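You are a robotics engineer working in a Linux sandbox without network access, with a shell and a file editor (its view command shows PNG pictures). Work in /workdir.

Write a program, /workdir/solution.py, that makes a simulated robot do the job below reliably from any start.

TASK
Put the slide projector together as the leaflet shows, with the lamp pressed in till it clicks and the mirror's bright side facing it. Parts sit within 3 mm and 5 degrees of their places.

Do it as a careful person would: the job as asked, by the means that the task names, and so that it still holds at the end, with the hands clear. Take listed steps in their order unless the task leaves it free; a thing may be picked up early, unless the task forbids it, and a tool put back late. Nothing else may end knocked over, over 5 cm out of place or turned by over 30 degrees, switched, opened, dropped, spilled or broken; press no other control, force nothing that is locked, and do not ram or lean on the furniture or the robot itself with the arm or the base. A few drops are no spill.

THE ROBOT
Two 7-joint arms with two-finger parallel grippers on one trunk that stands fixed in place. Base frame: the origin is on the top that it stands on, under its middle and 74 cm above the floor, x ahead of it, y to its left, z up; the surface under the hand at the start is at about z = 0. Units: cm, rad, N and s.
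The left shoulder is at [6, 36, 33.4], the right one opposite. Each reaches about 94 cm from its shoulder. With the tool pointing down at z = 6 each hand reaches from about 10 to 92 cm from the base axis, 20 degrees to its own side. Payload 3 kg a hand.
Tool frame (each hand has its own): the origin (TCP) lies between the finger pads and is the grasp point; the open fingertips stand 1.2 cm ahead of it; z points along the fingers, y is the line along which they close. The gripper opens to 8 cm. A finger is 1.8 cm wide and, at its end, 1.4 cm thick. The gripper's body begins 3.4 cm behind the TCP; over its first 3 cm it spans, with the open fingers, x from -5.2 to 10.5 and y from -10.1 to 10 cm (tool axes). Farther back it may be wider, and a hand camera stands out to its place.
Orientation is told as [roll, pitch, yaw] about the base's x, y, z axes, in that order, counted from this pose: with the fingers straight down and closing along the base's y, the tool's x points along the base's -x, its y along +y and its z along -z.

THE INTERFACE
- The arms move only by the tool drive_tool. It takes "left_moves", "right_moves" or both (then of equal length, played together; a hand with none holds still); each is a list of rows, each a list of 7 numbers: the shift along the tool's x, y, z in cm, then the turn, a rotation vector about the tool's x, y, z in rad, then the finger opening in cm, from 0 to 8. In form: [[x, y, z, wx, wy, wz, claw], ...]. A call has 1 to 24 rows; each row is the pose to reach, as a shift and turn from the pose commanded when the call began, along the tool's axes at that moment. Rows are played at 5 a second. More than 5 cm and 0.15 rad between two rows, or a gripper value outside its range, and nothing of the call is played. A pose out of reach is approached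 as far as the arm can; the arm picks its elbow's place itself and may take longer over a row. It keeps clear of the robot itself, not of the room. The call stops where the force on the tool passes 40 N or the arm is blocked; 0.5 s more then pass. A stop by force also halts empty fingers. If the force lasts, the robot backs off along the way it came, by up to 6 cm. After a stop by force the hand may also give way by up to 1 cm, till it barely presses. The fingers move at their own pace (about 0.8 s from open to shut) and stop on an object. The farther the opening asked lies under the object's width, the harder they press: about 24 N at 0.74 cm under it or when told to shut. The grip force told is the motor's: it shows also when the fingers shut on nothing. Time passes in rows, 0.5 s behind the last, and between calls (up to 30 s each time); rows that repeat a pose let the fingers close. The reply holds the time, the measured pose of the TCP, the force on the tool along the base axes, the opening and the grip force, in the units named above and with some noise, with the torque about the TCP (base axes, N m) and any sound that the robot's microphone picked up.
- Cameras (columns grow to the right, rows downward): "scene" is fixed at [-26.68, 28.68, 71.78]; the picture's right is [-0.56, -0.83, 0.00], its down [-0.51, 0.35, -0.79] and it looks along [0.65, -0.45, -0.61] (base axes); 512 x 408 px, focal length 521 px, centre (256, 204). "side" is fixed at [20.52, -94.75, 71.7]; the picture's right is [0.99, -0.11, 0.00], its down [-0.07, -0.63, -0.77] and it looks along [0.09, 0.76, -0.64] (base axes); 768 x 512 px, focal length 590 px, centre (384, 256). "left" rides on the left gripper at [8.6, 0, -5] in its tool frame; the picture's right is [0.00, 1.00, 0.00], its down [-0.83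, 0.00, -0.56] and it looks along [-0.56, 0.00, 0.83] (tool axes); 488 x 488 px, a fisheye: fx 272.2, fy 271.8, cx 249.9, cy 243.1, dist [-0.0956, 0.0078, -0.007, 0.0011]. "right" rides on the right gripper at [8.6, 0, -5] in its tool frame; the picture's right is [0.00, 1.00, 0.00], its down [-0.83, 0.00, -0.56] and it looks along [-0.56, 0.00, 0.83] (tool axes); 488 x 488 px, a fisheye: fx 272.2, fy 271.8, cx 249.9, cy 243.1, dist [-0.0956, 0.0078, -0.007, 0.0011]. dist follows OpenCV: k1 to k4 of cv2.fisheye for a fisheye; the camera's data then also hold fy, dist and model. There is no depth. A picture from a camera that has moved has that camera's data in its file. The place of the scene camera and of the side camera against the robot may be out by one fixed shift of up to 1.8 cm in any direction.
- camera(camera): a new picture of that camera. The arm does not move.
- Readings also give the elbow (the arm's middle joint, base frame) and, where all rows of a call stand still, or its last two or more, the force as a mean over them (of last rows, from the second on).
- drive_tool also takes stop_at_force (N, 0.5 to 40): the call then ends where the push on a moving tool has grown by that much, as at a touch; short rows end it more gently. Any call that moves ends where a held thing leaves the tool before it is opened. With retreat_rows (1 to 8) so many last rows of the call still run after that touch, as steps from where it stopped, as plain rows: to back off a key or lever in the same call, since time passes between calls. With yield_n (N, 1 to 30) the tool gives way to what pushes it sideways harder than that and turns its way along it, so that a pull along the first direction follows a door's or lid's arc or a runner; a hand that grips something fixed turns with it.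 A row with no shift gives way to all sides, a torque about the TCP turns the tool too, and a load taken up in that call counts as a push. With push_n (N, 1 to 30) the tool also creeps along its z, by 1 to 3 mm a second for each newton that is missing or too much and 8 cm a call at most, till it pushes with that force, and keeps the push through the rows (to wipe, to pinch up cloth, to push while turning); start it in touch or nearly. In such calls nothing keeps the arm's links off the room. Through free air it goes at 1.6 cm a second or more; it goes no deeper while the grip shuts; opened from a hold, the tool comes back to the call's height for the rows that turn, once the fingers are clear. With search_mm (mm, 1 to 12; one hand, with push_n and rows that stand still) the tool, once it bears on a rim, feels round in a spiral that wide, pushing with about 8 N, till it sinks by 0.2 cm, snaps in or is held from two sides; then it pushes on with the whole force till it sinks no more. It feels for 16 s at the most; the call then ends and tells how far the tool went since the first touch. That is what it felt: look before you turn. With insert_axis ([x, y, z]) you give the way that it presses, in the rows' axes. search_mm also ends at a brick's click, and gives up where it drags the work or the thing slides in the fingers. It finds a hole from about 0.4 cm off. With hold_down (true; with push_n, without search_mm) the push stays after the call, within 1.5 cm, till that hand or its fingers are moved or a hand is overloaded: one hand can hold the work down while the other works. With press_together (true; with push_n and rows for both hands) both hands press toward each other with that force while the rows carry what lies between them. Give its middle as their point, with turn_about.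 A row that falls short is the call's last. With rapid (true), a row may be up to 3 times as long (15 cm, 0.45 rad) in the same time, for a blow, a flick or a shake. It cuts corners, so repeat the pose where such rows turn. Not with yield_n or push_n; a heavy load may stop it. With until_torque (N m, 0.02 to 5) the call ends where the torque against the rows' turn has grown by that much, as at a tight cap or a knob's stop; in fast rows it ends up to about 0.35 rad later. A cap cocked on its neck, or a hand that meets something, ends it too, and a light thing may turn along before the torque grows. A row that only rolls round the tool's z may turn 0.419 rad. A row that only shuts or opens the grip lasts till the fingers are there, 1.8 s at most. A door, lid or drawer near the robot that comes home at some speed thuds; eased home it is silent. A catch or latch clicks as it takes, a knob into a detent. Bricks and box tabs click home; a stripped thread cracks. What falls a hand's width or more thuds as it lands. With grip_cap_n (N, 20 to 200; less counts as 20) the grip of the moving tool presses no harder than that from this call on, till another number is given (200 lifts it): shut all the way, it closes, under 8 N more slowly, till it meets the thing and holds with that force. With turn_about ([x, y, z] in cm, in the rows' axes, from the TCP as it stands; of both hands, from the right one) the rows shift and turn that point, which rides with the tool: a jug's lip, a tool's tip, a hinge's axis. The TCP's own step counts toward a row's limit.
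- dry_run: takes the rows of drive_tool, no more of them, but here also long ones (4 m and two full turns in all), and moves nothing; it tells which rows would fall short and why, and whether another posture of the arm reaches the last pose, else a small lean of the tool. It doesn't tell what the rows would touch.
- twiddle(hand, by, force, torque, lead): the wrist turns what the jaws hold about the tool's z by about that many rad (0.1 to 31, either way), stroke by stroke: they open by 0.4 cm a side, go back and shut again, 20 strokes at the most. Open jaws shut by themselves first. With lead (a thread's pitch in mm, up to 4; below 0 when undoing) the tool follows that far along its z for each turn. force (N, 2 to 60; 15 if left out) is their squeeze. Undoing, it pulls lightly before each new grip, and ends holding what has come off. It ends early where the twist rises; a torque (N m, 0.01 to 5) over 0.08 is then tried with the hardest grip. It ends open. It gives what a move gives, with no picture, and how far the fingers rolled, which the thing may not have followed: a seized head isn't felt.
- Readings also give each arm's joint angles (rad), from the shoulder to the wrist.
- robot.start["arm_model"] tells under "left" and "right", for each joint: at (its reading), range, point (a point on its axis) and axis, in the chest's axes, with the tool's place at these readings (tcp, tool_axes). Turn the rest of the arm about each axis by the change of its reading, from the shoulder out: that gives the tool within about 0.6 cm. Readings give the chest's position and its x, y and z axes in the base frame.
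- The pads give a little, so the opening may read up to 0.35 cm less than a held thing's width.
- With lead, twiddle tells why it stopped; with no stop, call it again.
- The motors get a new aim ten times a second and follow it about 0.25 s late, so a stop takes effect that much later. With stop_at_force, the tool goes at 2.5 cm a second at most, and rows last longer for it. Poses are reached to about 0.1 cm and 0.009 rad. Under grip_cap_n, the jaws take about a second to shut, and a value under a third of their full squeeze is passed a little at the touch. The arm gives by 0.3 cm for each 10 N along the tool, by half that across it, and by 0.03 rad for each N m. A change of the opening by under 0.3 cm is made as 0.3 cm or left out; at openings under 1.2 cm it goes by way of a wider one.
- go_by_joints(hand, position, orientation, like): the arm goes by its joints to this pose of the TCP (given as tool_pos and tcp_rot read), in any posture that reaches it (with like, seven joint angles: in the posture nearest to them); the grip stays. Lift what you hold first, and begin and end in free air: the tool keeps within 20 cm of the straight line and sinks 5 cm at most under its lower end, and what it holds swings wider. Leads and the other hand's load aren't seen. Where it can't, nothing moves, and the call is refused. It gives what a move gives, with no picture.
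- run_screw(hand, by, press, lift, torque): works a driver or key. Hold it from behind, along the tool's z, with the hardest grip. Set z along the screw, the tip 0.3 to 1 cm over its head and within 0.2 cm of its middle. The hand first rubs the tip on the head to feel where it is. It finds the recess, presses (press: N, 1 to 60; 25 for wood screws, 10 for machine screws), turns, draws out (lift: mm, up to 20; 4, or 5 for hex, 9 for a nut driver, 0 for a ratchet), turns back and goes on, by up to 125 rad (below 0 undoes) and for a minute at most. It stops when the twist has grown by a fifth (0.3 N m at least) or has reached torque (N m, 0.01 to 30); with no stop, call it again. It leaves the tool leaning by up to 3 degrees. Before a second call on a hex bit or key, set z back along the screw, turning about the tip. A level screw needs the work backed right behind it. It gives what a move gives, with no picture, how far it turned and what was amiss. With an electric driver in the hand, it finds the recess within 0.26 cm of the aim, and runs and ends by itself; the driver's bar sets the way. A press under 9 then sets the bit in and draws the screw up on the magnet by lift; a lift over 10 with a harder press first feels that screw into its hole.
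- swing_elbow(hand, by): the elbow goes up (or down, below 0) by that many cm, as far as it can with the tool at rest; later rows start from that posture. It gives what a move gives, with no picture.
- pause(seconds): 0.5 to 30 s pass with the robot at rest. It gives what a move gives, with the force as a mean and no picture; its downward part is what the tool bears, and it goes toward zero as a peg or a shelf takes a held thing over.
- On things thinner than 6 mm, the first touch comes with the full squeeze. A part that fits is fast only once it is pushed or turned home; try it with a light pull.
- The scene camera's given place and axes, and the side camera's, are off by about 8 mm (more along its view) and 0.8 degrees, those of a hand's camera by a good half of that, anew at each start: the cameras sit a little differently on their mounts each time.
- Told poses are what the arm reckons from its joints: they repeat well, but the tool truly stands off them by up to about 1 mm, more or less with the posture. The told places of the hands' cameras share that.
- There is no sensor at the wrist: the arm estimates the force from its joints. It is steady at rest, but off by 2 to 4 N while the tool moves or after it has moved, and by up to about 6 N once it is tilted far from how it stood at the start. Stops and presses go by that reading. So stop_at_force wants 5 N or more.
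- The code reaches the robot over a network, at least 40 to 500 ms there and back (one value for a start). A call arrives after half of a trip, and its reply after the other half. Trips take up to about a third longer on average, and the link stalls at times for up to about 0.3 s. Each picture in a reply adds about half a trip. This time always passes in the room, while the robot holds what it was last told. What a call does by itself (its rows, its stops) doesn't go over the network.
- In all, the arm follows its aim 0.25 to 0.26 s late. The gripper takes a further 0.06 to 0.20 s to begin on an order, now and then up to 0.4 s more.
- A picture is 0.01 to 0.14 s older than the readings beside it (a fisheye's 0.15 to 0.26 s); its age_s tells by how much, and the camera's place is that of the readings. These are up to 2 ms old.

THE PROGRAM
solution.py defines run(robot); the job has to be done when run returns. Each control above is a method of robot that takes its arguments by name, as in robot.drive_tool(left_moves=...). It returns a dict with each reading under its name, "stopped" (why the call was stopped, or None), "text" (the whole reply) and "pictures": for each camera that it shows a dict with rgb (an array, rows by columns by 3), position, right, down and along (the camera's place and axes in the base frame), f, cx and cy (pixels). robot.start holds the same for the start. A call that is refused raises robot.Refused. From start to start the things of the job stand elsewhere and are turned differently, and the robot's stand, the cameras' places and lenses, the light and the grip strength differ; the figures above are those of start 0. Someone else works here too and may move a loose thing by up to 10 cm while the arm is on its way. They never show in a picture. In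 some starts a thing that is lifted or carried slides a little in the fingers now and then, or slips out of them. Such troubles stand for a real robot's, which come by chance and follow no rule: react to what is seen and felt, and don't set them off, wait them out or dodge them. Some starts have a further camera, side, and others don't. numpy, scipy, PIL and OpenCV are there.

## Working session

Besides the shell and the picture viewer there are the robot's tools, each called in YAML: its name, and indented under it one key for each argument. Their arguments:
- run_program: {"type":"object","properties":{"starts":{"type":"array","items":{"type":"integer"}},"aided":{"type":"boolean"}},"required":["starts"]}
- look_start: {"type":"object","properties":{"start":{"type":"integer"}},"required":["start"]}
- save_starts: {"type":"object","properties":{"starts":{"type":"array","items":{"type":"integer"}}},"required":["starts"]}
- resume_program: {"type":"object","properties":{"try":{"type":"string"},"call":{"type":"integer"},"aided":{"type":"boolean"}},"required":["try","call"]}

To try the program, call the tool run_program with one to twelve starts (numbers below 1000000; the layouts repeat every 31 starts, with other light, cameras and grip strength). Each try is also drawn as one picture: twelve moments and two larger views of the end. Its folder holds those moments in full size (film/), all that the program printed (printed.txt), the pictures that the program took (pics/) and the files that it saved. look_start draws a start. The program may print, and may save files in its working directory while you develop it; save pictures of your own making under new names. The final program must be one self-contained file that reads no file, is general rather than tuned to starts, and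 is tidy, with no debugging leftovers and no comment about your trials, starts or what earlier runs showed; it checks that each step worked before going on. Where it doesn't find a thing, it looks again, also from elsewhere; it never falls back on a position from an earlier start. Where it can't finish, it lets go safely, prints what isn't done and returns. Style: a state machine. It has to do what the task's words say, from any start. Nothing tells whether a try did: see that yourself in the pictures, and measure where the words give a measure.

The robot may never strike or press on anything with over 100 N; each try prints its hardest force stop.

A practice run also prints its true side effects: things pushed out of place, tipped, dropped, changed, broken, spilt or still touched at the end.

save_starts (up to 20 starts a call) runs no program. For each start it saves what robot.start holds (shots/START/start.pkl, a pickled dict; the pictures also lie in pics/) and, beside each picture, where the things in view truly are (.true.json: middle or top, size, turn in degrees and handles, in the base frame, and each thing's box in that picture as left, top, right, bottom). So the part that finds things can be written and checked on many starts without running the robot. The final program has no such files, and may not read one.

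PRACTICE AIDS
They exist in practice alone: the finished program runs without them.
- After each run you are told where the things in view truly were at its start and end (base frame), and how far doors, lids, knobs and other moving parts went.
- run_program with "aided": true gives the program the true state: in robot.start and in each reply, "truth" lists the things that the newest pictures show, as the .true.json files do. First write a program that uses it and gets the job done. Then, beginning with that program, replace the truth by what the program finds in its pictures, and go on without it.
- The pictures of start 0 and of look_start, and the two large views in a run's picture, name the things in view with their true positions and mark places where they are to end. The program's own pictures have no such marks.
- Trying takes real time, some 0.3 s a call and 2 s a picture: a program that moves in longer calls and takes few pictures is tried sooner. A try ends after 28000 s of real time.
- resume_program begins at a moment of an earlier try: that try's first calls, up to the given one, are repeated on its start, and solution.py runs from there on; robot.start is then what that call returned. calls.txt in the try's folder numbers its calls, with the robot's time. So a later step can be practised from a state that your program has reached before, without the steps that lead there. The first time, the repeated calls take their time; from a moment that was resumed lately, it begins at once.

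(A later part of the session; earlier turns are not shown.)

```bash
cd /workdir && cat src/20_vision.py
```

```text
# --------------------------------------------------------------------------
# Seeing: coloured shapes are matched to the pictures of the hand cameras
# --------------------------------------------------------------------------

# Mean and spread of redness, yellowness and brightness (all logarithmic), against the table's wood.
COLOURS = {
    'table': ((0.005, 0.02, -0.15), (0.022, 0.05, 0.4)),
    'board': ((-0.05, -0.055, 0.05), (0.016, 0.04, 0.4)),
    'cream': ((-0.075, -0.19, 0.2), (0.02, 0.05, 0.35)),
    'brass': ((-0.25, 0.6, -0.45), (0.1, 0.28, 0.45)),
    'grey': ((-0.05, -0.32, 0.05), (0.035, 0.055, 0.4)),
    'black': ((-0.015, -0.29, -1.05), (0.04, 0.1, 0.4)),
    'red': ((0.75, -0.08, -0.55), (0.2, 0.12, 0.45)),
    'green': ((-0.65, 0.06, -0.5), (0.22, 0.09, 0.4)),
    'blue': ((-0.03, -0.8, -0.6), (0.08, 0.13, 0.4)),
}
ANY = len(COLOURS)
WOOD = (0.1, 0.44, 4.65)


def block(colour, x0, x1, y0, y1, z0, z1, bevel=0.0):
    corners = lambda b, z: [(x0 + b, y0 + b, z), (x1 - b, y0 + b, z), (x1 - b, y1 - b, z), (x0 + b, y1 - b, z)]
    return colour, np.array([corners(0, z0), corners(bevel, z1)], float)


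def drum(colour, z0, z1, r0, r1=None, at=np.eye(4)):
    angles = np.arange(20) * math.tau / 20
    ring = lambda r, z: np.column_stack([r * np.cos(angles), r * np.sin(angles), np.full(20, z)])
    return colour, apply(at, [ring(r0 * 1.006, z0), ring((r1 or r0) * 1.006, z1)])


class Hull:
    """Convex pieces, each bounded by planes, for casting rays at."""

    def __init__(self, normals, offsets, firsts):
        self.normals, self.offsets, self.firsts = normals, offsets, firsts

    @classmethod
    def around(cls, solid):
        frames, half = solid
        axes = frames[:, :3, :3].transpose(0, 2, 1)
        normals = np.concatenate([axes, -axes], 1)
        offsets = np.einsum('bij,bj->bi', normals, frames[:, :3, 3]) + np.tile(half, 2)
        return cls(normals.reshape(-1, 3), offsets.ravel(), np.arange(len(half)) * 6)

    def cast(self, eye, rays):
        """The distance to the first hit of each ray (inf for none) and the plane that is hit."""
        slope = rays @ self.normals.T
        reach = (self.offsets - self.normals @ eye) / np.where(np.abs(slope) < 1e-9, 1e-9, slope)
        entering = np.where(slope < -1e-9, reach, -np.inf)
        enter = np.maximum.reduceat(entering, self.firsts, axis=1)
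        leave = np.minimum.reduceat(np.where(slope < -1e-9, np.inf, reach), self.firsts, axis=1)
        depth = np.where((enter < leave) & (enter > 0), enter, np.inf).min(1)
        return depth, (entering == depth[:, None]).argmax(1)


class Shape(Hull):
    """What a thing looks like: coloured pieces, with points on their faces, their edges and in a halo around."""

    def __init__(self, *pieces, step=0.35, halo_below=math.inf):
        normals, offsets, firsts, colours, triangles, edges = [], [], [], [], [], []
        for colour, (lower, upper) in pieces:
            first, n = len(normals), len(lower)
            firsts.append(first)
            faces = [np.array([lower[k], lower[(k + 1) % n], upper[(k + 1) % n], upper[k]]) for k in range(n)]
            for face in faces + [lower[::-1], upper]:
                triangles += [(len(normals), face[0], face[k], face[k + 1]) for k in range(1, len(face) - 1)]
                normals.append(unit(np.cross(face[1] - face[0], face[2] - face[1])))
                offsets.append(normals[-1] @ face[0])
                colours.append(list(COLOURS).index(colour) if colour else ANY)
            for k, (a, b, c, d) in enumerate(faces if colour else []):
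                for p, q, other in ((a, b, n), (d, c, n + 1), (b, c, (k + 1) % n)):
                    count = max(1, round(np.linalg.norm(q - p) / step))
                    edges += [(p + (q - p) * (i + 0.5) / count, unit(q - p), normals[first + k],
                               normals[first + other], [colours[-1]] * 3) for i in range(count)]
        super().__init__(np.array(normals), np.array(offsets), np.array(firsts))
        self.colours = np.array(colours)
        *self.edges, hues = np.array(edges).transpose(1, 0, 2)
        self.corners = np.concatenate([piece[1].reshape(-1, 3) for piece in pieces])
        self.spots = self.sprinkle(triangles)
        points, _, first, second = self.edges
        outward = unit(first + second)
        outermost = (outward @ self.corners.T).max(1) < (points * outward).sum(1) + 0.3
        pick = np.random.default_rng(0).permutation(np.flatnonzero(outermost & (points[:, 2] < halo_below)))
        self.halo = (points + 1.8 * step * outward)[pick], first[pick], second[pick], hues[pick, 0].astype(int)

    def sprinkle(self, triangles, count=4000):
        """Points, normals and colours on the outer faces; small patches get more than their share."""
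        random = np.random.default_rng(0)
        plane, a, b, c = (np.array(column) for column in zip(*triangles))
        area = np.linalg.norm(np.cross(b - a, c - a), axis=1)
        weight = area / np.sqrt(np.bincount(self.colours[plane], area))[self.colours[plane]]
        pick = random.choice(len(area), count, p=weight / weight.sum())
        points = np.einsum('ni,inj->nj', random.dirichlet([1.6] * 3, count), np.array([a, b, c])[:, pick])
        plane = plane[pick]
        outside = (points + 0.02 * self.normals[plane]) @ self.normals.T - self.offsets
        keep = (np.maximum.reduceat(outside, self.firsts, axis=1).min(1) > 0) & (self.colours[plane] != ANY)
        return points[keep], self.normals[plane[keep]], self.colours[plane[keep]]


class View:
    """A fisheye picture from a hand's camera, with the colour of each pixel judged."""

    def __init__(self, arm, picture):
        self.arm, self.tool = arm, arm.tool
        left, _, right = np.linalg.svd(np.column_stack([picture[k] for k in ('right', 'down', 'along')]))
        self.told = pose(picture['position'], left @ right)
        self.focal = np.array([picture['f'], picture['fy']])
        self.centre = np.array([picture['cx'], picture['cy']])
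        self.angles = np.linspace(0, 1.2, 300)
        self.radii = self.angles * np.polyval([*picture['dist'][::-1], 1], self.angles ** 2)
        self.rgb = picture['rgb'].astype(np.float32)
        self.size = np.array(self.rgb.shape[1::-1])
        self.robot = Hull.around(arm.in_sight())
        self.judge_colours()

    def judge_colours(self):
        light = np.log(cv2.GaussianBlur(self.rgb, (0, 0), 0.7) + 3)
        tint = light @ np.array([[1, 0, 1 / 3], [-1.5, 1, 1 / 3], [0.5, -1, 1 / 3]], np.float32)
        wood = tint[(np.abs(tint - WOOD) < (0.06, 0.15, 1.1)).all(2)]
        if len(wood) > 5000:
            self.arm.wood = np.median(wood, axis=0)
        self.tint = tint - self.arm.wood
        odds = [(1 + (((self.tint - mean) / spread) ** 2).sum(2) / 6) ** -4.5 / np.prod(spread)
                for mean, spread in COLOURS.values()]
        odds = np.dstack(odds + [np.full(tint.shape[:2], 0.05)])
        self.chance = (odds / odds.sum(2, keepdims=True)).astype(np.float32)

    @property
    def pose(self):
        return self.told @ self.arm.mount

    def pixels(self, points):
        """Pixel places of points given in the camera's frame."""
        across = np.hypot(points[..., 0], points[..., 1]) + 1e-9
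        radius = np.interp(np.arctan2(across, points[..., 2]), self.angles, self.radii)
        return points[..., :2] * (radius / across)[..., None] * self.focal + self.centre

    def rays(self, pixels):
        """Directions of pixels in the camera's frame."""
        xy = (pixels - self.centre) / self.focal
        angle = np.interp(np.linalg.norm(xy, axis=-1), self.radii, self.angles)[..., None]
        return np.concatenate([unit(xy) * np.sin(angle), np.cos(angle)], -1)

    def shows(self, pixels):
        return (np.linalg.norm(pixels - self.centre, axis=-1) < 0.475 * self.size.min())

    def open_depth(self, pixels, others):
        """How far the pixels can see before the robot or another thing is in the way."""
        C = self.pose
        rays = self.rays(pixels) @ C[:3, :3].T
        depth = self.robot.cast(C[:3, 3], rays)[0]
        for thing in others:
            shape, into = thing.kind.shape, inv(thing.pose)
            eye, turned = apply(into, C[:3, 3]), rays @ into[:3, :3].T
            near = np.linalg.norm(np.cross(turned, eye), axis=1) < np.linalg.norm(shape.corners, axis=1).max()
            depth[near] = np.minimum(depth[near], shape.cast(eye, turned[near])[0])
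        return np.where(self.shows(pixels), depth, 0)

    def shows_well(self, thing, others, within=27):
        """Whether a thing is near, and mostly in sight."""
        local = apply(inv(self.pose) @ thing.pose, thing.kind.shape.spots[0][:60])
        distance = np.linalg.norm(local, axis=1)
        return distance.mean() < within and np.mean(self.open_depth(self.pixels(local), others) > distance) > 0.7

    def depth_map(self, others, cell=6):
        grid = np.stack(np.meshgrid(*(np.arange(cell / 2, size + cell, cell) for size in self.size)), -1)
        depth = self.open_depth(grid.reshape(-1, 2), others).reshape(grid.shape[:2])
        return np.repeat(np.repeat(depth, cell, 0), cell, 1)

    def likeness(self, shape, poses, count, depth):
        """For each pose: the shape's colour and all that is in sight, on its faces and just around it."""
        into = inv(self.pose) @ poses
        turned = into[:, :3, :3].transpose(0, 2, 1)
        sums = []
        for points, *normals, colours in ([part[:count] for part in group] for group in (shape.spots, shape.halo)):
            points = points @ turned + into[:, None, :3, 3]
            distance = np.linalg.norm(points, axis=-1)
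            facing = [-np.einsum('nki,nki->nk', normal @ turned, points) / distance for normal in normals]
            weight = np.maximum(facing[0], 0) if len(facing) == 1 else facing[0] * facing[1] < 0.05
            x, y = np.moveaxis(np.clip(self.pixels(points) + 0.5, 0, self.size - 1).astype(int), -1, 0)
            weight = weight * (distance < depth[y, x] + 0.7)
            sums += [(weight * self.chance[y, x, colours]).sum(1), weight.sum(1)]
        return np.array(sums)

    def outline(self, shape, T, others):
        """The shape's edges in sight: points, their pixels, directions across, colours on both sides."""
        into = inv(self.pose) @ T
        eye = inv(into)[:3, 3]
        points, along, first, second = shape.edges
        front = [((eye - points) * normal).sum(1) > 0 for normal in (first, second)]
        keep = (front[0] != front[1]) | front[0] & ((first * second).sum(1) < 0.9)
        points, along = points[keep], along[keep]
        distance = np.linalg.norm(points - eye, axis=1)
        pixels = self.pixels(apply(into, points))
        along = self.pixels(apply(into, points + 0.01 * along)) - pixels
        across = unit(along)[:, ::-1] * (1, -1)
        keep = shape.cast(eye, unit(points - eye))[0] > distance - 0.12
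        keep &= np.linalg.norm(along, axis=1) * distance > 0.004 * self.focal[0]
        points, pixels, across, distance = points[keep], pixels[keep], across[keep], distance[keep]
        sides, keep = [], True
        for side in (-1, 1):
            depth, plane = shape.cast(eye, self.rays(pixels + 1.2 * side * across) @ into[:3, :3])
            sides.append((np.minimum(depth, 1e3), np.where(depth < 1e3, shape.colours[plane], -1), plane))
            keep &= self.open_depth(pixels + 2 * side * across, others) > distance - 0.5
        (depth_a, colour_a, plane_a), (depth_b, colour_b, plane_b) = sides
        crease = (shape.normals[plane_a] * shape.normals[plane_b]).sum(1) < 0.3
        keep &= (colour_a != colour_b) | (np.abs(depth_a - depth_b) > 1) | crease & (depth_a < 1e3)
        keep &= (colour_a != ANY) & (colour_b != ANY)
        return points[keep], pixels[keep], across[keep], np.column_stack([colour_a, colour_b])[keep]

    def find_edges(self, pixels, across, colours, reach):
        """How far from each expected edge the likeliest real one lies, and how clear it is (0 to 1)."""
        steps = np.arange(-math.ceil(reach) - 3, math.ceil(reach) + 3.1, 0.5)
        line = pixels[:, None] + steps[:, None] * across[:, None]
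        beside = across[:, None, ::-1] * (1, -1)
        profile = sum(cv2.remap(self.rgb, (line + k * beside).astype(np.float32), None, cv2.INTER_LINEAR)
                      for k in (-1.5, 0, 1.5)) / 3
        profile = profile @ np.array([[0.5, 2, 0], [0.5, -2, 2], [0.5, 0, -2]]) / (profile.mean((1, 2)) + 25)[:, None, None]
        change = np.linalg.norm(profile[:, 7:-3] - profile[:, 3:-7], axis=2)
        x, y = np.moveaxis(np.clip(line + 0.5, 0, self.size - 1).astype(int), -1, 0)
        fits = np.zeros_like(change)
        for side, colour in zip((1, -1), colours.T):
            chance = ndimage.uniform_filter1d(self.chance[y, x, colour[:, None]], 3)
            fits = np.maximum(fits, side * (chance[:, :-10] - chance[:, 10:]) * (colour >= 0)[:, None])
        fits = np.where((colours[:, 0] == colours[:, 1])[:, None], 0.5, 0.25 + 0.75 * fits)
        clear = (fits * change / (change + 0.12))[:, 1:-1]
        before, peak, after, steps = change[:, :-2], change[:, 1:-1], change[:, 2:], steps[6:-6]
        clear *= (peak >= before) & (peak > after)
        best = np.arange(len(clear)), np.argmax(clear * np.exp(-0.7 * (steps / reach) ** 2), axis=1)
        lean = (after - before)[best] / ((2 * peak - before - after)[best] + 1e-9)
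        return steps[best[1]] + 0.25 * np.clip(lean, -1, 1), clear[best]


def refine(shape, T, views, others, spread, about=None, reaches=(6, 4, 2.5, 1.5), calibrate=False):
    """Fit a pose to the edges in the views; return it and how well it fits (0 to 1).

    spread is how far it may be off in the frame `about`; with calibrate the camera's mount is fitted too.
    """
    about = pose(T[:3, 3]) if about is None else about
    arm, mount = views[0].arm, views[0].arm.mount
    spread = np.r_[spread, [0.4, 0.4, 1.0, 0.008, 0.008, 0.008] if calibrate else []]
    x, quality = np.zeros(len(spread)), 0.0
    place = lambda x: about @ twist(x) @ inv(about) @ T
    for reach in reaches:
        marks = []
        for view in views:
            points, pixels, across, colours = view.outline(shape, place(x), others)
            if len(points) > 5:
                offset, clear = view.find_edges(pixels, across, colours, reach)
                marks.append((view, points, pixels + offset[:, None] * across, across, clear))
        if not marks:
            return T, 0.0

        def misses(x):
            result = []
            for view, points, found, across, _ in marks:
                camera = view.told @ mount @ twist(x[6:]) if calibrate else view.pose
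                result.append(((view.pixels(apply(inv(camera) @ place(x), points)) - found) * across).sum(1))
            return np.concatenate(result)

        clear = np.concatenate([mark[4] for mark in marks])
        miss = misses(x)
        J = np.column_stack([misses(x + step) - miss for step in 1e-4 * np.eye(len(x))]) / 1e-4
        step = np.zeros(len(x))
        for tolerance in np.linspace(reach, 0.35 * reach, 6):
            weight = clear * min(1, 100 / len(clear)) / (1 + ((miss + J @ step) / tolerance) ** 2)
            step = np.linalg.solve((J.T * weight) @ J + np.diag(spread ** -2.0),
                                   -(J.T * weight) @ miss - x / spread ** 2)
        x = x + step
        quality = np.mean(clear / (1 + (miss + J @ step) ** 4))
        if calibrate:
            arm.mount = mount @ twist(x[6:])
    return place(x), quality


class Matcher:
    """Rates poses of a shape by the colours that the views show there."""

    def __init__(self, shape, views, others):
        self.shape, self.views, self.others = shape, views, others
        self.depths = [view.depth_map(others) for view in views]
        self.random = np.random.default_rng(0)

    def rate(self, poses, count=120):
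        rates = []
        for part in np.array_split(poses, 1 + len(poses) * count // 200000):
            right, faces, spilt, around = sum(view.likeness(self.shape, part, count, depth)
                                              for view, depth in zip(self.views, self.depths))
            rates.append(right / (faces + 0.03 * count) * (1 - 0.9 * (spilt + 0.01 * count) / (around + 0.02 * count)))
        return np.concatenate(rates)

    def near_colour(self, points, colour, radius):
        """Which points have that colour near them in each view that shows them."""
        shown, near = 0, 0
        for view, depth in zip(self.views, self.depths):
            away = ndimage.distance_transform_edt(view.chance[..., list(COLOURS).index(colour)] < 0.6)
            local = apply(inv(view.pose), points)
            distance = np.linalg.norm(local, axis=1)
            x, y = np.clip(view.pixels(local), 0, view.size - 1).astype(int).T
            seen = distance < depth[y, x]
            shown, near = shown + seen, near + seen * (away[y, x] * distance < radius * view.focal[0])
        return near > 0.5 * shown

    def polish(self, T, spread, about=None, rounds=7):
        """Climb from a pose to a better one by ever smaller random steps; nothing sinks into the table."""
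        about = pose(T[:3, 3]) if about is None else about
        x = np.zeros(6)
        for k in range(rounds):
            tries = x + self.random.normal(size=(90, 6)) * spread * 0.75 ** k
            poses = np.tile(np.eye(4), (len(tries), 1, 1))
            poses[:, :3, 3], poses[:, :3, :3] = tries[:, :3], Rotation.from_rotvec(tries[:, 3:]).as_matrix()
            poses = about @ poses @ inv(about) @ T
            sunk = -(poses[:, 2, :3] @ self.shape.corners.T).min(1) - poses[:, 2, 3]
            rates = self.rate(poses) - 0.003 * ((tries / spread) ** 2).sum(1) - 0.3 * np.maximum(sunk - 0.1, 0)
            x = tries[np.argsort(-rates)[:9]].mean(0)
        return about @ twist(x) @ inv(about) @ T

    def settle(self, T, spread, about=None, reaches=(5, 3, 2, 1.5)):
        """Fit to the edges; return the pose and its merit from colours and edges together."""
        T, quality = refine(self.shape, T, self.views, self.others, spread, about, reaches)
        return T, math.sqrt(quality * self.rate(T[None], 400)[0])

    def vacant(self, poses):
        """Which poses are not taken by another thing."""
        points = self.shape.spots[0][:12] @ poses[:, :3, :3].transpose(0, 2, 1) + poses[:, None, :3, 3]
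        taken = joined([boxes((0, 1, 0, 1, -99, -98))] + [thing.solid for thing in self.others])
        return (point_gaps(points, taken) < 0.4).mean(1) < 0.6

    def search(self, kind, rests, area):
        """The best pose, and its merit, of a kind that rests somewhere in the area (x0, x1, y0, y1)."""
        step = 0.25 * kind.girth
        grid = np.stack(np.meshgrid(np.arange(*area[:2], step), np.arange(*area[2:], step), [0.0]), -1).reshape(-1, 3)
        poses = [np.zeros((0, 4, 4))]
        for rest in rests:
            rest = shift(z=0.8 * kind.play[0]) @ rest
            places = grid[self.near_colour(grid + rest[:3, 3], kind.colour, kind.span)]
            turned = np.array([turn(EZ, yaw) @ rest for yaw in np.arange(24) * math.tau / 24])
            poses.append(np.tile(turned, (len(places), 1, 1)))
            poses[-1][:, :3, 3] += np.repeat(places, 24, axis=0)
        poses = np.concatenate(poses)
        poses = poses[np.argsort(-self.rate(poses, 30))[:3000]]
        poses = poses[self.vacant(poses)][:1500]
        poses = poses[np.argsort(-self.rate(poses))]
        found = []
        for _ in range(12):
            if not len(poses) or len(found) == 6:
                break
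            T = self.polish(poses[0], np.array([step, step, *kind.play[:3], 0.2]))
            if self.vacant(T[None])[0]:
                found.append((self.rate(T[None], 400)[0], T))
            alike = np.linalg.norm(poses[:, :3, 3] - poses[0, :3, 3], axis=1) < 2.5 * step
            poses = poses[~(alike & (poses[:, :3, kind.axis] @ poses[0, :3, kind.axis] > 0.8))]
        fits = [self.settle(T, [step, step, *kind.play, 0.2]) for rate, T in found
                if rate >= 0.8 * max(rate for rate, _ in found)]
        return max((fit for fit in fits if self.vacant(fit[0][None])[0]), key=lambda fit: fit[1], default=(None, 0.0))
```

```bash
cd /workdir && cat src/25_things.py src/28_scene.py
```

```text
# --------------------------------------------------------------------------
# The kit: what its parts look like, how they rest and where they can be held
# --------------------------------------------------------------------------

ALONG_X = turn(EY, math.pi / 2)
HALF_TURN = turn(EZ, math.pi)
SPINS = [turn(EZ, k * math.tau / 24) for k in range(24)]

# A rough grasp is only good for shifting a part out of a tight corner.
Grasp = collections.namedtuple('Grasp', 'pose width cost rough', defaults=[False])


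@dataclasses.dataclass(eq=False)
class Kind:
    name: str
    shape: Shape
    solid: tuple                # boxes to keep clear of
    colour: str                 # the colour that gives it away ...
    span: float                 # ... within this distance of its origin
    girth: float                # the size of its finest feature
    rests: tuple = (np.eye(4),)
    play: tuple = (0.05, 0.003, 0.003)  # how far height and tilt may differ from a rest
    axis: int = 0               # its axis that points the way it is turned
    twins: tuple = (np.eye(4),)  # turns that leave it the same
    grasps: tuple = ()
    rise: float = 0.0           # the height from which it is lowered into its place

    @property
    def round(self):
        return self.axis == 2


@dataclasses.dataclass(eq=False)
class Thing:
    kind: Kind
    pose: np.ndarray
    views: list
    fitted: bool = False

    @property
    def solid(self):
        return moved(self.pose, self.kind.solid)


def holds(point, approach, closing, *more):
    """The two grasps, half a turn apart, that come in along approach and close along closing."""
    return [Grasp(frame(point, approach, s * np.cross(closing, approach)), *more) for s in (1, -1)]


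def leaning(angle):
    return np.array([math.sin(angle), 0, -math.cos(angle)])


def across(height, angle, depth):
    """The point and approach of a grasp whose fingertips reach so deep beyond a round body's axis."""
    back = max(0, 1.2 * math.sin(angle) + 0.9 * abs(math.cos(angle)) - depth)
    return (-back, 0, height), leaning(angle)


def rough_holds(width, length, depth):
    """Random grasps of a round body that lies on its side: skewed across it, or from end to end."""
    random, grasps = np.random.default_rng(0), []
    for _ in range(900):
        height, lean, skew, roll, short = random.triangular(-1, 0, 1, 5) * (0.45 * length, 1.1, 0.95, 0.45, 0.7)
        point, approach = across(0, math.pi / 2 + lean, depth - abs(short))
        at = shift(z=height) @ turn(EZ, roll) @ turn(EX, skew)
        span = (width + 1.8 * abs(math.sin(skew))) / math.cos(skew)
        cost = 0.1 * height ** 2 + 4 * skew ** 2 + 2 * abs(short)
        grasps += [grasp._replace(pose=at @ grasp.pose) for grasp in holds(point, approach, EY, span, cost, True)]
    for _ in range(200):
        aside, lean, skew, roll, short = random.triangular(-1, 0, 1, 5) * (0.6, 1.1, 0.15, 0.2, 0.7)
        at = turn(EZ, lean) @ turn(EX, skew) @ turn(EY, roll) @ shift(depth - 1.2 - abs(short), aside)
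        cost = 0.8 + 2 * abs(aside) + 5 * abs(skew) + 2 * abs(short)
        grasps += [grasp._replace(pose=at @ grasp.pose) for grasp in holds((0, 0, 0), EX, EZ, length, cost, True)]
    return [grasp._replace(width=round(4 * grasp.width) / 4) for grasp in grasps if grasp.width < 7]


def plate(name, colour, thickness, twins=(np.eye(4), HALF_TURN)):
    t = thickness / 2
    shape = Shape(block(colour, -t, t, -2.8, 2.8, -3, 2.8), block(colour, -t, t, -1.2, 1.2, 2.7, 4),
                  drum(None, -t - 0.03, t + 0.03, 2.25, at=ALONG_X))
    grasps = []
    for angle in (0, 0.3, -0.3, 0.6, -0.6):
        grasps += holds((0, 0, 2), leaning(angle), EY, 5.6, 2 * abs(angle))
        grasps += holds((0, 0, 2.8), leaning(angle), EY, 5.6, 1 + 2 * abs(angle))
        grasps += holds((0, 0, 4), leaning(angle)[[1, 0, 2]], EX, thickness, 2 + 2 * abs(angle))
    return Kind(name, shape, boxes((-t, t, -2.8, 2.8, -3, 2.8), (-t, t, -1.2, 1.2, 2.8, 4)), colour, 3.5, 3.2,
                rests=(shift(z=3.7),), play=(0.3, 0.04, 0.04), twins=twins, grasps=grasps, rise=8.5)


def lamp():
    shape = Shape(drum('brass', -3.32, -1.52, 0.95), drum('grey', -1.52, -1, 0.95, 1.13), drum('grey', -1, 2.3, 1.13),
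                  drum('black', 2.3, 2.95, 1.21, 1.11), drum('black', 2.95, 3.33, 1.11, 0.45), step=0.25)
    grasps = [grasp for height, angle in itertools.product((1.2, 0.4, 1.8), np.radians((0, 25, 40, 45, 55, 63, 68)))
              for grasp in holds(*across(height, angle, 0.9), EY, 2.4, 0.3 * abs(height - 1.2))]
    grasps += rough_holds(2.4, 6.7, 0.9)
    return Kind('lamp', shape, boxes((-1.25, 1.25, -1.25, 1.25, -1.3, 3.35), (-0.9, 0.9, -0.9, 0.9, -3.35, -1.3)),
                'brass', 3.5, 2.6, rests=(shift(z=1.3) @ ALONG_X,), play=(0.5, 0.12, 0.12), axis=2, twins=SPINS,
                grasps=grasps, rise=6.0)


def barrel():
    shape = Shape(drum('black', -3.35, 1.7, 1.76), drum('grey', -1.5, -0.74, 2.05), drum('grey', 1.7, 3.38, 2.13),
                  drum(None, 3.38, 3.41, 1.8), step=0.25)
    grasps = [grasp for depth, angle in itertools.product((1.2, 0.7), np.radians(range(45, 136, 15)))
              for grasp in holds(*across(2.6, angle, depth), EY, 4.3, 2 * (1.2 - depth))]
    grasps += rough_holds(4.2, 6.8, 1.2)
    return Kind('lens barrel', shape, boxes((-2.1, 2.1, -2.1, 2.1, -3.4, 3.4)), 'black', 2.0, 3.6,
                rests=(shift(z=2.15) @ ALONG_X,), play=(0.5, 0.12, 0.12), axis=2, twins=SPINS, grasps=grasps, rise=7.0)


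def hood():
    shape = Shape(block('cream', -8.54, 8.54, -3.48, 3.48, -3.9, 3.75), drum('black', 3.75, 5.95, 1.7, at=shift(-3.7)),
                  drum(None, 8.5, 8.57, 1.9, at=shift(z=-0.9) @ ALONG_X))
    grasps = [grasp for x, angle in itertools.product((0, 2), (0, 0.3, -0.3, 0.55, -0.55))
              for grasp in holds((x, 0, 2.95), leaning(angle), EY, 7.0, 0.3 * x + 2 * abs(angle))]
    grasps += [Grasp(shift(-3.7) @ spin @ frame((0, 0, 5.5), leaning(angle), EX), 3.4, 2.5 + 2 * abs(angle))
               for spin, angle in itertools.product(SPINS[::2], (0, 0.35, -0.35))]
    return Kind('hood', shape, boxes((-8.55, 8.55, -3.5, 3.5, -3.9, 3.8), (-5.4, -2, -1.7, 1.7, 3.8, 6.2)), 'black',
                5.0, 5.0, rests=(shift(z=3.9),), play=(0.6, 0.12, 0.12), grasps=grasps, rise=8.5)


def bed():
    fittings = [(x0, x1, s * 2.3, s * 3.2, 2.3, 5) for x0, x1 in ((-13.1, 3.3), (5.1, 7.3)) for s in (-1, 1)]
    fittings += [(9.25, 13, -2.35, 2.35, 2.3, 3.6), (9.25, 13, -2.35, -1.8, 2.3, 5.7), (9.25, 13, 1.8, 2.35, 2.3, 5.7)]
    shape = Shape(block('grey', -15.5, 15.5, -5.5, 5.5, 0, 2.1), block('grey', -15.5, 15.5, -5.5, 5.5, 2.1, 2.4, 0.3),
                  drum('grey', 2.3, 3.3, 1.6, at=shift(-8.6)),
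                  *(block('grey', -13.04, 3.24, y - 0.15, y + 0.15, 2.3, 4.7) for y in (-3.02, 3.02)),
                  *(block(None, *span[:2], *sorted(span[2:4]), *span[4:]) for span in fittings[2:]),
                  step=0.5, halo_below=2.5)
    solid = boxes((-15.5, 15.5, -5.5, 5.5, 0, 2.4), (-10.2, -7, -1.6, 1.6, 2.4, 3.4), *fittings)
    return Kind('bed', shape, solid, 'grey', 2.0, 8.0)


def board(name, half_width, *fittings):
    shape = Shape(block('board', -half_width, half_width, -15, 15, 0, 0.8),
                  block('grey', -4.5, 4.5, -14.85, -13.65, 0.7, 0.83), step=0.7)
    return Kind(name, shape, boxes((-half_width, half_width, -15, 15, 0, 0.8), *fittings), 'board', 6.0, 8.0, axis=1)


def leaflet():
    colour, corners = block('grey', 0, 0.1, -21, 21, 0, 29.7)
    solid = moved(turn(EY, 0.47), boxes((0, 14, -21.3, 21.3, -0.3, 30)))
    return Kind('leaflet', Shape((colour, apply(turn(EY, 0.47), corners)), step=1.0), solid, 'grey', 4.0, 12.0)


LEAFLET, BED, LAMP, HOOD, BARREL = leaflet(), bed(), lamp(), hood(), barrel()
MIRROR = plate('mirror', 'blue', 0.8, twins=(np.eye(4),))
CONDENSER = plate('condenser', 'black', 1.2)
FILTER = plate('heat filter', 'green', 0.6)
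CARRIER = plate('slide carrier', 'red', 0.9)
HOOD_BOARD = board('hood board', 10, (-2.6, 1.5, -9.6, -4.6, 0, 3.4))
GLASS_BOARD = board('glass board', 8, (-5.5, -2.5, -10.5, -7.5, 0, 1.8),
                    *((x - 1.4, x + 1.4, y - 2.25, y + 2.25, 0, 2.2)
                      for x, y in ((4, -9), (4, 0), (4, 9), (-4, 0), (-4, 9))))

# The leaflet's steps: each part and its place in the bed's frame, whose x is the light's way.
STEPS = [(LAMP, shift(-8.6, 0, 5.75)),
         (MIRROR, shift(-12.2, 0, 5.4)),
         (CONDENSER, shift(-4.8, 0, 5.4)),
         (CONDENSER, shift(2.2, 0, 5.4)),
         (FILTER, shift(-1.3, 0, 5.4)),
         (HOOD, shift(-4.9, 0, 6.3)),
         (CARRIER, shift(6.2, 0, 5.4)),
         (BARREL, shift(11.78, 0, 5.4) @ ALONG_X)]


def squared(kind, T):
    """The same pose of a round part, with its x axis pointing down as far as it can."""
    return frame(T[:3, 3], T[:3, 2], -EZ if abs(T[2, 2]) < 0.9 else EX) if kind.round else T


def misfit(kind, A, B):
    """Distance and angle between two poses of a part, its symmetry aside."""
    if kind.round:
        return gap(A, B)[0], math.acos(np.clip(A[:3, 2] @ B[:3, 2], -1, 1))
    return min((gap(A @ twin, B) for twin in kind.twins), key=lambda pair: pair[1])


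# --------------------------------------------------------------------------
# What stands where
# --------------------------------------------------------------------------

WORK_AREA = (4, 72, -76, 36)
LEAST_MERIT = 0.33


def around(point, radius):
    return point[0] - radius, point[0] + radius, point[1] - radius, point[1] + radius


class Scene:
    """The things found so far."""

    def __init__(self):
        self.things = []

    def others(self, *left_out):
        return [thing for thing in self.things if thing not in left_out]

    def obstacles(self, *left_out):
        return joined(thing.solid for thing in self.others(*left_out))

    def loose(self, kind=None):
        """The parts that are not fitted yet, all of them or those of one kind."""
        return [thing for thing in self.things if thing.kind.grasps and not thing.fitted and kind in (None, thing.kind)]

    def find(self, kind, views, area=WORK_AREA, rests=None):
        """Search the views for one more thing of a kind; return it, or None."""
        T, merit = Matcher(kind.shape, views, self.things).search(kind, rests or kind.rests[:1], area)
        if merit < LEAST_MERIT:
            return None
        self.things.append(Thing(kind, squared(kind, T), list(views)))
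        return self.things[-1]

    def follow(self, thing, view):
        """Refine a part's pose with a new view; tell whether it is still about where it was."""
        kind, others = thing.kind, self.others(thing)
        matcher = Matcher(kind.shape, [view], others)
        spread = np.array([0.3, 0.3, *np.multiply(kind.play, 0.3), 0.08])
        T, merit = max((matcher.settle(T, spread) for T in (thing.pose, matcher.polish(thing.pose, spread))),
                       key=lambda fit: fit[1])
        if merit < LEAST_MERIT:
            return False
        views = thing.views[-4:] + [view]
        joint = refine(kind.shape, T, views, others, [0.5, 0.5, *kind.play, 0.1], reaches=(3, 2, 1.5))[0]
        if matcher.settle(joint, spread / 20, reaches=(1.5,))[1] > 0.85 * merit:
            T = joint
        else:
            views = [view]
        thing.pose, thing.views = squared(kind, T), views
        if kind is MIRROR and bright_side(thing.pose, view, others) < -0.2:
            thing.pose = thing.pose @ HALF_TURN
        return True

    def update(self, view):
        """Follow the loose parts that a view shows well; one that has gone is searched for nearby."""
        for thing in self.loose():
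            if view.shows_well(thing, self.others(thing)) and not self.follow(thing, view):
                self.things.remove(thing)
                found = self.find(thing.kind, [view], around(thing.pose[:, 3], 13), thing.kind.rests)
                if found and not self.follow(found, view):
                    self.things.remove(found)

    def clear_spots(self, obstacles, bed, count=5):
        """Places on the bare table, near the bed, with room around them."""
        grid = np.stack(np.meshgrid(np.arange(16, bed[0, 3] + 26, 2), np.arange(-48, 49, 2) + bed[1, 3], [0]), -1)
        grid = grid.reshape(-1, 3)
        room = point_gaps(grid + EZ / 2, joined([obstacles, STAND, FENCE]))
        merit = np.minimum(room, 11) - 0.08 * np.linalg.norm(grid - bed[:3, 3], axis=1)
        spots = []
        while len(spots) < count:
            spots.append(grid[np.argmax(merit)])
            merit[np.linalg.norm(grid - spots[-1], axis=1) < 13] = -np.inf
        return spots


def bright_side(T, view, others):
    """From 1 where the view shows the mirror's bright side to be its +x side, to -1 for its -x side."""
    eye = apply(inv(T), view.pose[:3, 3])
    side = np.sign(eye[0])
    window = apply(T, [(0.45 * side, y, z) for y in np.linspace(-1.2, 1.2, 7) for z in np.linspace(-0.8, 1.4, 7)])
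    local = apply(inv(view.pose), window)
    pixels = view.pixels(local)
    seen = view.open_depth(pixels, others) > np.linalg.norm(local, axis=1)
    if seen.mean() < 0.4 or abs(unit(eye)[0]) < 0.25:
        return 0.0
    x, y = (pixels[seen] + 0.5).astype(int).T
    return side * (1 - 2 * view.chance[y, x, list(COLOURS).index('blue')].mean())
```

```bash
cd /workdir && cat src/30_arm.py src/35_plan.py
```

```text
# --------------------------------------------------------------------------
# Moving an arm
# --------------------------------------------------------------------------

class Trouble(Exception):
    """A step went wrong; the job looks again and goes on."""


class Stuck(Exception):
    """The job can't be finished."""


def robot_stand():
    """The mast between the arms, and their feet."""
    solids = [boxes((-5, 5, -5, 5, 0, 7), (-14, 6.8, -3.2, 3.2, 7, 9.5)),
              moved(shift(-0.2, 0, 9) @ turn(EY, -0.22), boxes((-2.2, 2.2, -2, 2, 0, 100)))]
    for y in (-36, 36):
        solids.append(moved(shift(y=y), boxes((-10, 6, -9.6, 9.6, 0, 4), (-8, 12, -6, 6, 0, 12))))
    return joined(solids)


STAND = robot_stand()
OPEN_HAND = hand_solid(8)
TABLE = boxes((-50, 120, -130, 80, -10, 0))
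# The room around the table is not surveyed, so the arms stay within these bounds.
FENCE = joined([boxes((-90, 130, 47.5, 70, 0, 150), (-90, -34, -130, 70, 0, 150),
                      (-90, 130, -130, -100, 0, 150), (88, 130, -130, 70, 0, 150))])
PARKED = {'left': np.array([0.1, -0.45, 0.25, 2.1, 0.0, 1.45, 0.0]),
          'right': np.array([0.35, -0.7, -0.8, 2.1, -0.45, 1.55, -0.4])}


class Arm:
    """One arm: its readings, its camera, and moves that keep clear of what is known."""

    def __init__(self, robot, side):
        self.robot, self.side = robot, side
        self.chain = Chain(side, robot.start)
        self.other = None
        self.opening = 8.0
        self.held, self.grip = None, None
        self.mount, self.wood = np.eye(4), WOOD
        self.read(robot.start)
        self.aim = self.tool

    def read(self, reply):
        get = lambda name: np.array(reply[f'{self.side}_{name}'], float)
        self.tool = pose(get('tool_pos'), Rotation.from_euler('xyz', get('tcp_rot')).as_matrix()) @ TOOL_DOWN
        self.joints, self.force = get('joint angles'), get('wrist_force')
        self.width = float(get('grip_width'))
        self.reply = reply
        if self.held:
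            self.held.pose = self.tool @ self.grip

    # Planning

    def solid(self, opening=None):
        """The hand and its load, in the tool frame."""
        load = [moved(self.grip, self.held.kind.solid)] if self.held else []
        return joined([hand_solid(self.width if opening is None else opening)] + load)

    def in_sight(self):
        """The parts of the robot that may stand in the way of this hand's camera."""
        hand = joined([moved(self.tool, hand_solid(self.width)), moved(self.other.tool, self.other.solid()), STAND])
        balls = np.concatenate([self.chain.balls(self.joints)[:6], self.other.chain.balls(self.other.joints)])
        radii = np.r_[ARM_BALLS[:6, 4], ARM_BALLS[:, 4]]
        return joined([hand, (np.array([pose(ball) for ball in balls]), 0.9 * np.outer(radii, [1, 1, 1]))])

    def room(self, q, obstacles, solid=None, other=None):
        """Clearance of each posture, the other arm parked or as given; with a solid, the hand's too."""
        q = np.atleast_2d(q)
        other = PARKED[self.other.side] if other is None else other
        balls, others, radii = self.chain.balls(q), self.other.chain.balls(other), ARM_BALLS[:, 4]
        around = joined([obstacles, STAND, TABLE, FENCE, moved(self.other.chain.tool(other), OPEN_HAND)])
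        gaps = (point_gaps(balls[:, 7:], around) - radii[7:]).min(1)
        apart = np.linalg.norm(balls[:, 7:, None] - others, axis=-1) - radii[7:, None] - radii
        gaps = np.minimum(gaps, apart.min((1, 2)) - 1)
        apart = np.linalg.norm(balls[:, 17:, None] - balls[:, None, :9], axis=-1) - radii[17:, None] - radii[:9]
        gaps = np.minimum(gaps, apart.min((1, 2)))
        tools = self.chain.tool(q)
        near = np.concatenate([balls[:, :10], np.broadcast_to(others, balls.shape)], 1)
        near = (near - tools[:, None, :3, 3]) @ tools[:, :3, :3]
        gaps = np.minimum(gaps, (point_gaps(near, solid or OPEN_HAND) - np.r_[radii[:10], radii]).min(1) - 2.3)
        return np.minimum(gaps, box_gaps(tools, solid, around)) if solid else gaps

    def strain(self, q, near=None):
        """How awkward postures are: near a limit, twisted, stretched, or far from another."""
        slack = np.minimum(q - self.chain.low, self.chain.high - q)
        cost = (np.maximum(0.4 - slack, 0) ** 2).sum(-1) * 12 + 0.35 * q[..., 2] ** 2 + 0.1 * q[..., 4] ** 2
        cost += 0.3 * np.maximum(np.abs(q[..., 0]) - 1.3, 0) ** 2 + 4 * np.maximum(1.1 - q[..., 3], 0) ** 2
        return cost if near is None else cost + 0.08 * ((q - near) ** 2).sum(-1)

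    def ease(self, T, near=None):
        """The least strain at a tool pose, whatever is in the way."""
        return self.strain(self.chain.postures(T, 80), near).min(initial=math.inf)

    def posture_for(self, T, obstacles, near=None, solid=None):
        """(cost, posture) of the easiest clear posture at a tool pose, or None."""
        q = self.chain.postures(T)
        q = q[(self.chain.slack(q) > 0.06) & (q[:, 3] > 0.75)]
        if not len(q):
            return None
        cost = self.strain(q, near)
        order = np.argsort(cost)
        order = order[np.unique((np.linspace(0, 1, 20) ** 2 * (len(order) - 1)).astype(int))]
        gaps = self.room(q[order], obstacles, solid)
        cost = np.where(gaps > 1.0, cost[order] + 0.4 * np.maximum(3.5 - gaps, 0), np.inf)
        best = np.argmin(cost)
        return (cost[best], q[order[best]]) if np.isfinite(cost[best]) else None

    def viewpoint(self, target, distance, obstacles, dislike=lambda camera: 0):
        """(cost, posture) that shows a point to the hand's camera from above, or None."""
        options = []
        for yaw, lean, roll, (scale, high) in itertools.product(
                np.arange(14) * math.tau / 14, (-0.15, 0.15, 0.45, 0.75), (0, -0.35, 0.35), ((1, 0.2), (1.35, 0.3))):
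            ray = scale * distance * np.array([0, -math.sin(high), math.cos(high)])
            T = pose(target) @ turn(EZ, yaw) @ turn(EY, lean) @ turn(EX, roll) @ TOOL_DOWN
            T = T @ pose(-apply(HAND_CAMERA, ray))
            camera = T @ HAND_CAMERA
            slant = 1 - unit(camera[:3, 3] - target)[2]
            options.append((dislike(camera) + 3 * (scale - 1) + 0.3 * abs(roll) + 3 * slant + (1 + camera[2, 2]), T))

        def weigh(T):
            sight = np.linspace(target, (T @ HAND_CAMERA)[:3, 3], 12)[3:]
            clear = point_gaps(sight, STAND).min() > 1
            return clear and self.posture_for(T, obstacles, self.joints, self.solid())

        return cheapest(options, weigh, lambda T: self.ease(T, self.joints), 10)

    def route(self, goal, obstacles):
        """Way points in joint space to a posture (two random trees, then short cuts)."""
        solid, other = self.solid(), self.other.joints
        margin = min(2.0, self.room([self.joints, goal], obstacles, solid, other).min() - 0.25)

        def free(a, b):
            steps = np.linspace(0, 1, 2 + int(np.abs(b - a).max() / 0.035))[:, None]
            return all(self.room(a + part * (b - a), obstacles, solid, other).min() > margin
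                       for part in (steps[len(steps) // 2::8], steps))

        if free(self.joints, goal):
            return [goal]
        random = np.random.default_rng(0)
        trees = [[(self.joints, None)], [(goal, None)]]
        for k in range(500):
            side = k % 2
            middle = (self.joints, goal)[side] + random.uniform(0, 0.6) * (goal - self.joints) * (1 - 2 * side)
            spread = 0.08 + k / 350
            sample = middle + spread * (random.normal(size=7) + [0, -1.5, 0, -0.5, 0, 1, 0])
            sample = np.clip(sample, self.chain.low + 0.1, self.chain.high - 0.1)
            nodes = [min(tree, key=lambda node: np.linalg.norm(node[0] - sample)) for tree in trees]
            if not free(nodes[side][0], sample):
                continue
            trees[side].append((sample, nodes[side]))
            if free(sample, nodes[1 - side][0]):
                path = [sample]
                for end, node in zip((0, 1), nodes):
                    while node:
                        path.insert(end * len(path), node[0])
                        node = node[1]
                short, at = [], 0
                while at < len(path) - 1:
                    at = next(n for n in range(len(path) - 1, at, -1) if n == at + 1 or free(path[at], path[n]))
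                    short.append(path[at])
                return short
        raise Trouble(f'the {self.side} arm finds no clear way')

    # Acting

    def travel(self, goal, obstacles):
        """Go by the joints to a posture."""
        for point in self.route(goal, obstacles):
            begin = self.joints
            count = math.ceil((np.abs(point - begin) / [0.9, 0.9, 0.9, 0.9, 1.2, 1.2, 2.4]).max())
            for k in range(1, count + 1):
                self.go_by_joints(begin + (point - begin) * k / count)

    def go_by_joints(self, q, halvings=2):
        """One stretch of a route; a refused one is halved, and in the end driven straight."""
        T = self.chain.tool(q)
        angles = Rotation.from_matrix((T @ TOOL_DOWN)[:3, :3]).as_euler('xyz')
        try:
            self.read(self.robot.go_by_joints(hand=self.side, position=T[:3, 3].tolist(),
                                              orientation=angles.tolist(), like=q.tolist()))
            self.aim = T
        except self.robot.Refused:
            if halvings:
                for part in ((self.joints + q) / 2, q):
                    self.go_by_joints(part, halvings - 1)
            else:
                self.drive(T)
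        if self.reply['stopped'] or gap(T, self.tool)[0] > 1:
            self.aim = self.tool
            raise Trouble(f'the {self.side} arm was stopped on its way: {self.reply["stopped"]}')

    def can_drive(self, poses):
        """Whether the robot itself finds the straight way through the poses within reach."""
        rows = [untwist(inv(self.aim) @ T).tolist() + [self.opening] for T in poses]
        return 'would fall short' not in self.robot.dry_run(**{f'{self.side}_moves': rows})['text']

    def drive(self, goal, opening=None, step=3.0, rest=0, **options):
        """Move the tool straight to a pose; tell whether it got there."""
        if opening is not None:
            self.opening = float(opening)
        while True:
            x = untwist(inv(self.aim) @ goal)
            count = max(1, math.ceil(max(np.linalg.norm(x[:3]) / step, np.linalg.norm(x[3:]) / 0.12)))
            rows = [(x * min(k, count) / count).tolist() + [self.opening] for k in range(1, count + rest + 1)][:24]
            self.read(self.robot.drive_tool(**{f'{self.side}_moves': rows}, **options))
            self.aim = self.aim @ twist(np.array(rows[-1][:6]))
            if self.reply['stopped'] or gap(self.aim, self.tool)[0] > 1:
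                self.aim = self.tool
                return False
            if count <= 24:
                return True

    def set_jaws(self, opening):
        self.drive(self.aim, opening, rest=2)

    def look(self):
        """A picture from the hand's camera, taken at rest."""
        self.drive(self.aim)
        picture = self.robot.camera(camera=self.side)['pictures'][self.side]
        return View(self, picture)


# --------------------------------------------------------------------------
# Choosing an arm, a grasp and the ways in and out
# --------------------------------------------------------------------------

Move = collections.namedtuple('Move', 'arm grasp take put target final', defaults=[True])


class Way(collections.namedtuple('Way', 'posture poses opening')):
    """A posture above a part, the tool's poses from there down to it, and the jaws' opening."""

    def moved_to(self, T):
        return self._replace(poses=[pose(P[:3, 3] - self.poses[-1][:3, 3]) @ T for P in self.poses])


class Planner:
    """Plans how to bring one part from a pose to one of some targets."""

    def __init__(self, arms, kind, obstacles, shunned):
        self.arms, self.kind, self.obstacles, self.shunned = arms, kind, obstacles, shunned
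        self.around = joined([obstacles, STAND, TABLE, FENCE])
        body = tuple(part[6:] for part in hand_solid(0))
        gaps = box_gaps(np.array([grasp.pose for grasp in kind.grasps]), body, kind.solid)
        self.grasps = [grasp for grasp, room in zip(kind.grasps, gaps) if room > 0.2]
        self.puts = {}

    def crowding(self, tools, opening):
        """The cost of how near the hand comes to things at each pose; inf where it can't be."""
        cost = np.full(len(tools), np.inf)
        hand = hand_solid(opening)
        index = np.flatnonzero(tools[:, 2, 2] < -0.25)
        fingers = box_gaps(tools[index], tuple(part[:6] for part in hand), self.around, 0.6)
        index, fingers = index[fingers > 0.15], fingers[fingers > 0.15]
        body = box_gaps(tools[index], tuple(part[6:] for part in hand), self.around, 1.5)
        cost[index] = np.where(body > 0.3, 2 * np.maximum(0.35 - fingers, 0) + 1.2 * (1.5 - body) ** 2, np.inf)
        return cost

    def still_clear(self, way):
        """Whether the hand keeps off everything along a way."""
        tools = np.array([between(A, B, s) for A, B in zip(way.poses, way.poses[1:]) for s in (0.25, 0.5, 0.75, 1)])
        return box_gaps(tools, hand_solid(way.opening), self.around, 1).min() > 0.03

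    def way(self, arm, at, grasp, opening, rise, slants):
        """(cost, way) for the tool to come down to the part at a pose from a clear posture above, or None."""
        T, load = at @ grasp.pose, moved(inv(grasp.pose), self.kind.solid)
        posture = arm.posture_for(T, self.obstacles)
        if posture is None:
            return None
        hand = hand_solid(opening)
        for slant in slants:
            poses = [shift(z=2) @ T, pose(2 * EZ + (rise - 2) * unit((1 - slant) * EZ - slant * T[:3, 2])) @ T]
            path = arm.chain.follow(posture[1], poses)
            if path is None or arm.chain.slack(path).min() < 0.05 or arm.room(path, self.obstacles).min() < 0.7:
                continue
            gaps = box_gaps(arm.chain.tool(path), hand, self.around)
            if gaps.min() > 0.2 and arm.room(path[-1], self.obstacles, joined([hand, load])).min() > 0.7:
                return posture[0] + arm.strain(path[-1]) + 0.3 * slant, Way(path[-1], [*poses[::-1], T], opening)
        return None

    def put(self, arm, grasp, targets):
        """(cost, (way, target)) for the best of the targets, each given with a cost, or None."""
        key = arm.side, id(grasp), id(targets)
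        if key not in self.puts:
            costs, poses = (np.array(column) for column in zip(*targets))
            tools, options = poses @ grasp.pose, []
            for spare in (1.0, 0.5):
                opening = min(8, grasp.width + spare)
                total = costs + self.crowding(tools, opening) + (1 - spare) + 0.6 * (1 + tools[:, 2, 2])
                options += [(cost, (target, opening)) for cost, target in zip(total, poses)]

            def weigh(option):
                target, opening = option
                way = self.way(arm, target, grasp, opening, self.kind.rise, (0,))
                return way and (way[0], (way[1], target))

            self.puts[key] = cheapest(options, weigh, lambda option: arm.ease(option[0] @ grasp.pose), 3), targets
        return self.puts[key][0]

    def move(self, T, targets, rough=False, patience=20):
        """(cost, move) from the part's pose T, or None."""
        spins = self.kind.twins if self.kind.round else [np.eye(4)]
        pairs = [(grasp, T @ spin) for grasp in self.grasps if not grasp.rough for spin in spins]
        pairs += [(grasp, T) for grasp in self.grasps if grasp.rough and rough]
        options = []
        for width, spare in itertools.product({grasp.width for grasp, _ in pairs}, (1.8, 0.9)):
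            group = [pair for pair in pairs if pair[0].width == width]
            tools = np.array([at @ grasp.pose for grasp, at in group])
            opening = min(8, width + spare)
            costs = self.crowding(tools, opening) + (1.8 - spare) + 4 * tools[:, 2, 1] ** 2 + 0.6 * (1 + tools[:, 2, 2])
            options += [(cost + grasp.cost + self.shunned[arm.side, id(grasp)], (arm, grasp, at, opening))
                        for cost, (grasp, at) in zip(costs, group) for arm in self.arms]

        def weigh(option):
            arm, grasp, at, opening = option
            take = self.way(arm, at, grasp, opening, 8.0, (0, 0.5, 1))
            put = take and self.put(arm, grasp, targets)
            return put and (take[0] + put[0], Move(arm, grasp, take[1], *put[1]))

        return cheapest(options, weigh, lambda option: option[0].ease(option[2] @ option[1].pose), patience)

    def relay(self, T, targets, spots):
        """(cost, move) that lays the part down on a spot from where it can reach a target, or None."""
        stops = []
        for spot, yaw in itertools.product(spots, np.arange(8) * math.tau / 8):
            rest = flat(*spot, yaw) @ self.kind.rests[0]
            if box_gaps(rest[None], self.kind.solid, self.obstacles)[0] > 2:
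                onward = self.move(rest, targets, patience=3)
                if onward:
                    stops.append((onward[0], rest))
        best = self.move(T, stops, rough=True) if stops else None
        return best and (best[0], best[1]._replace(final=False))
```

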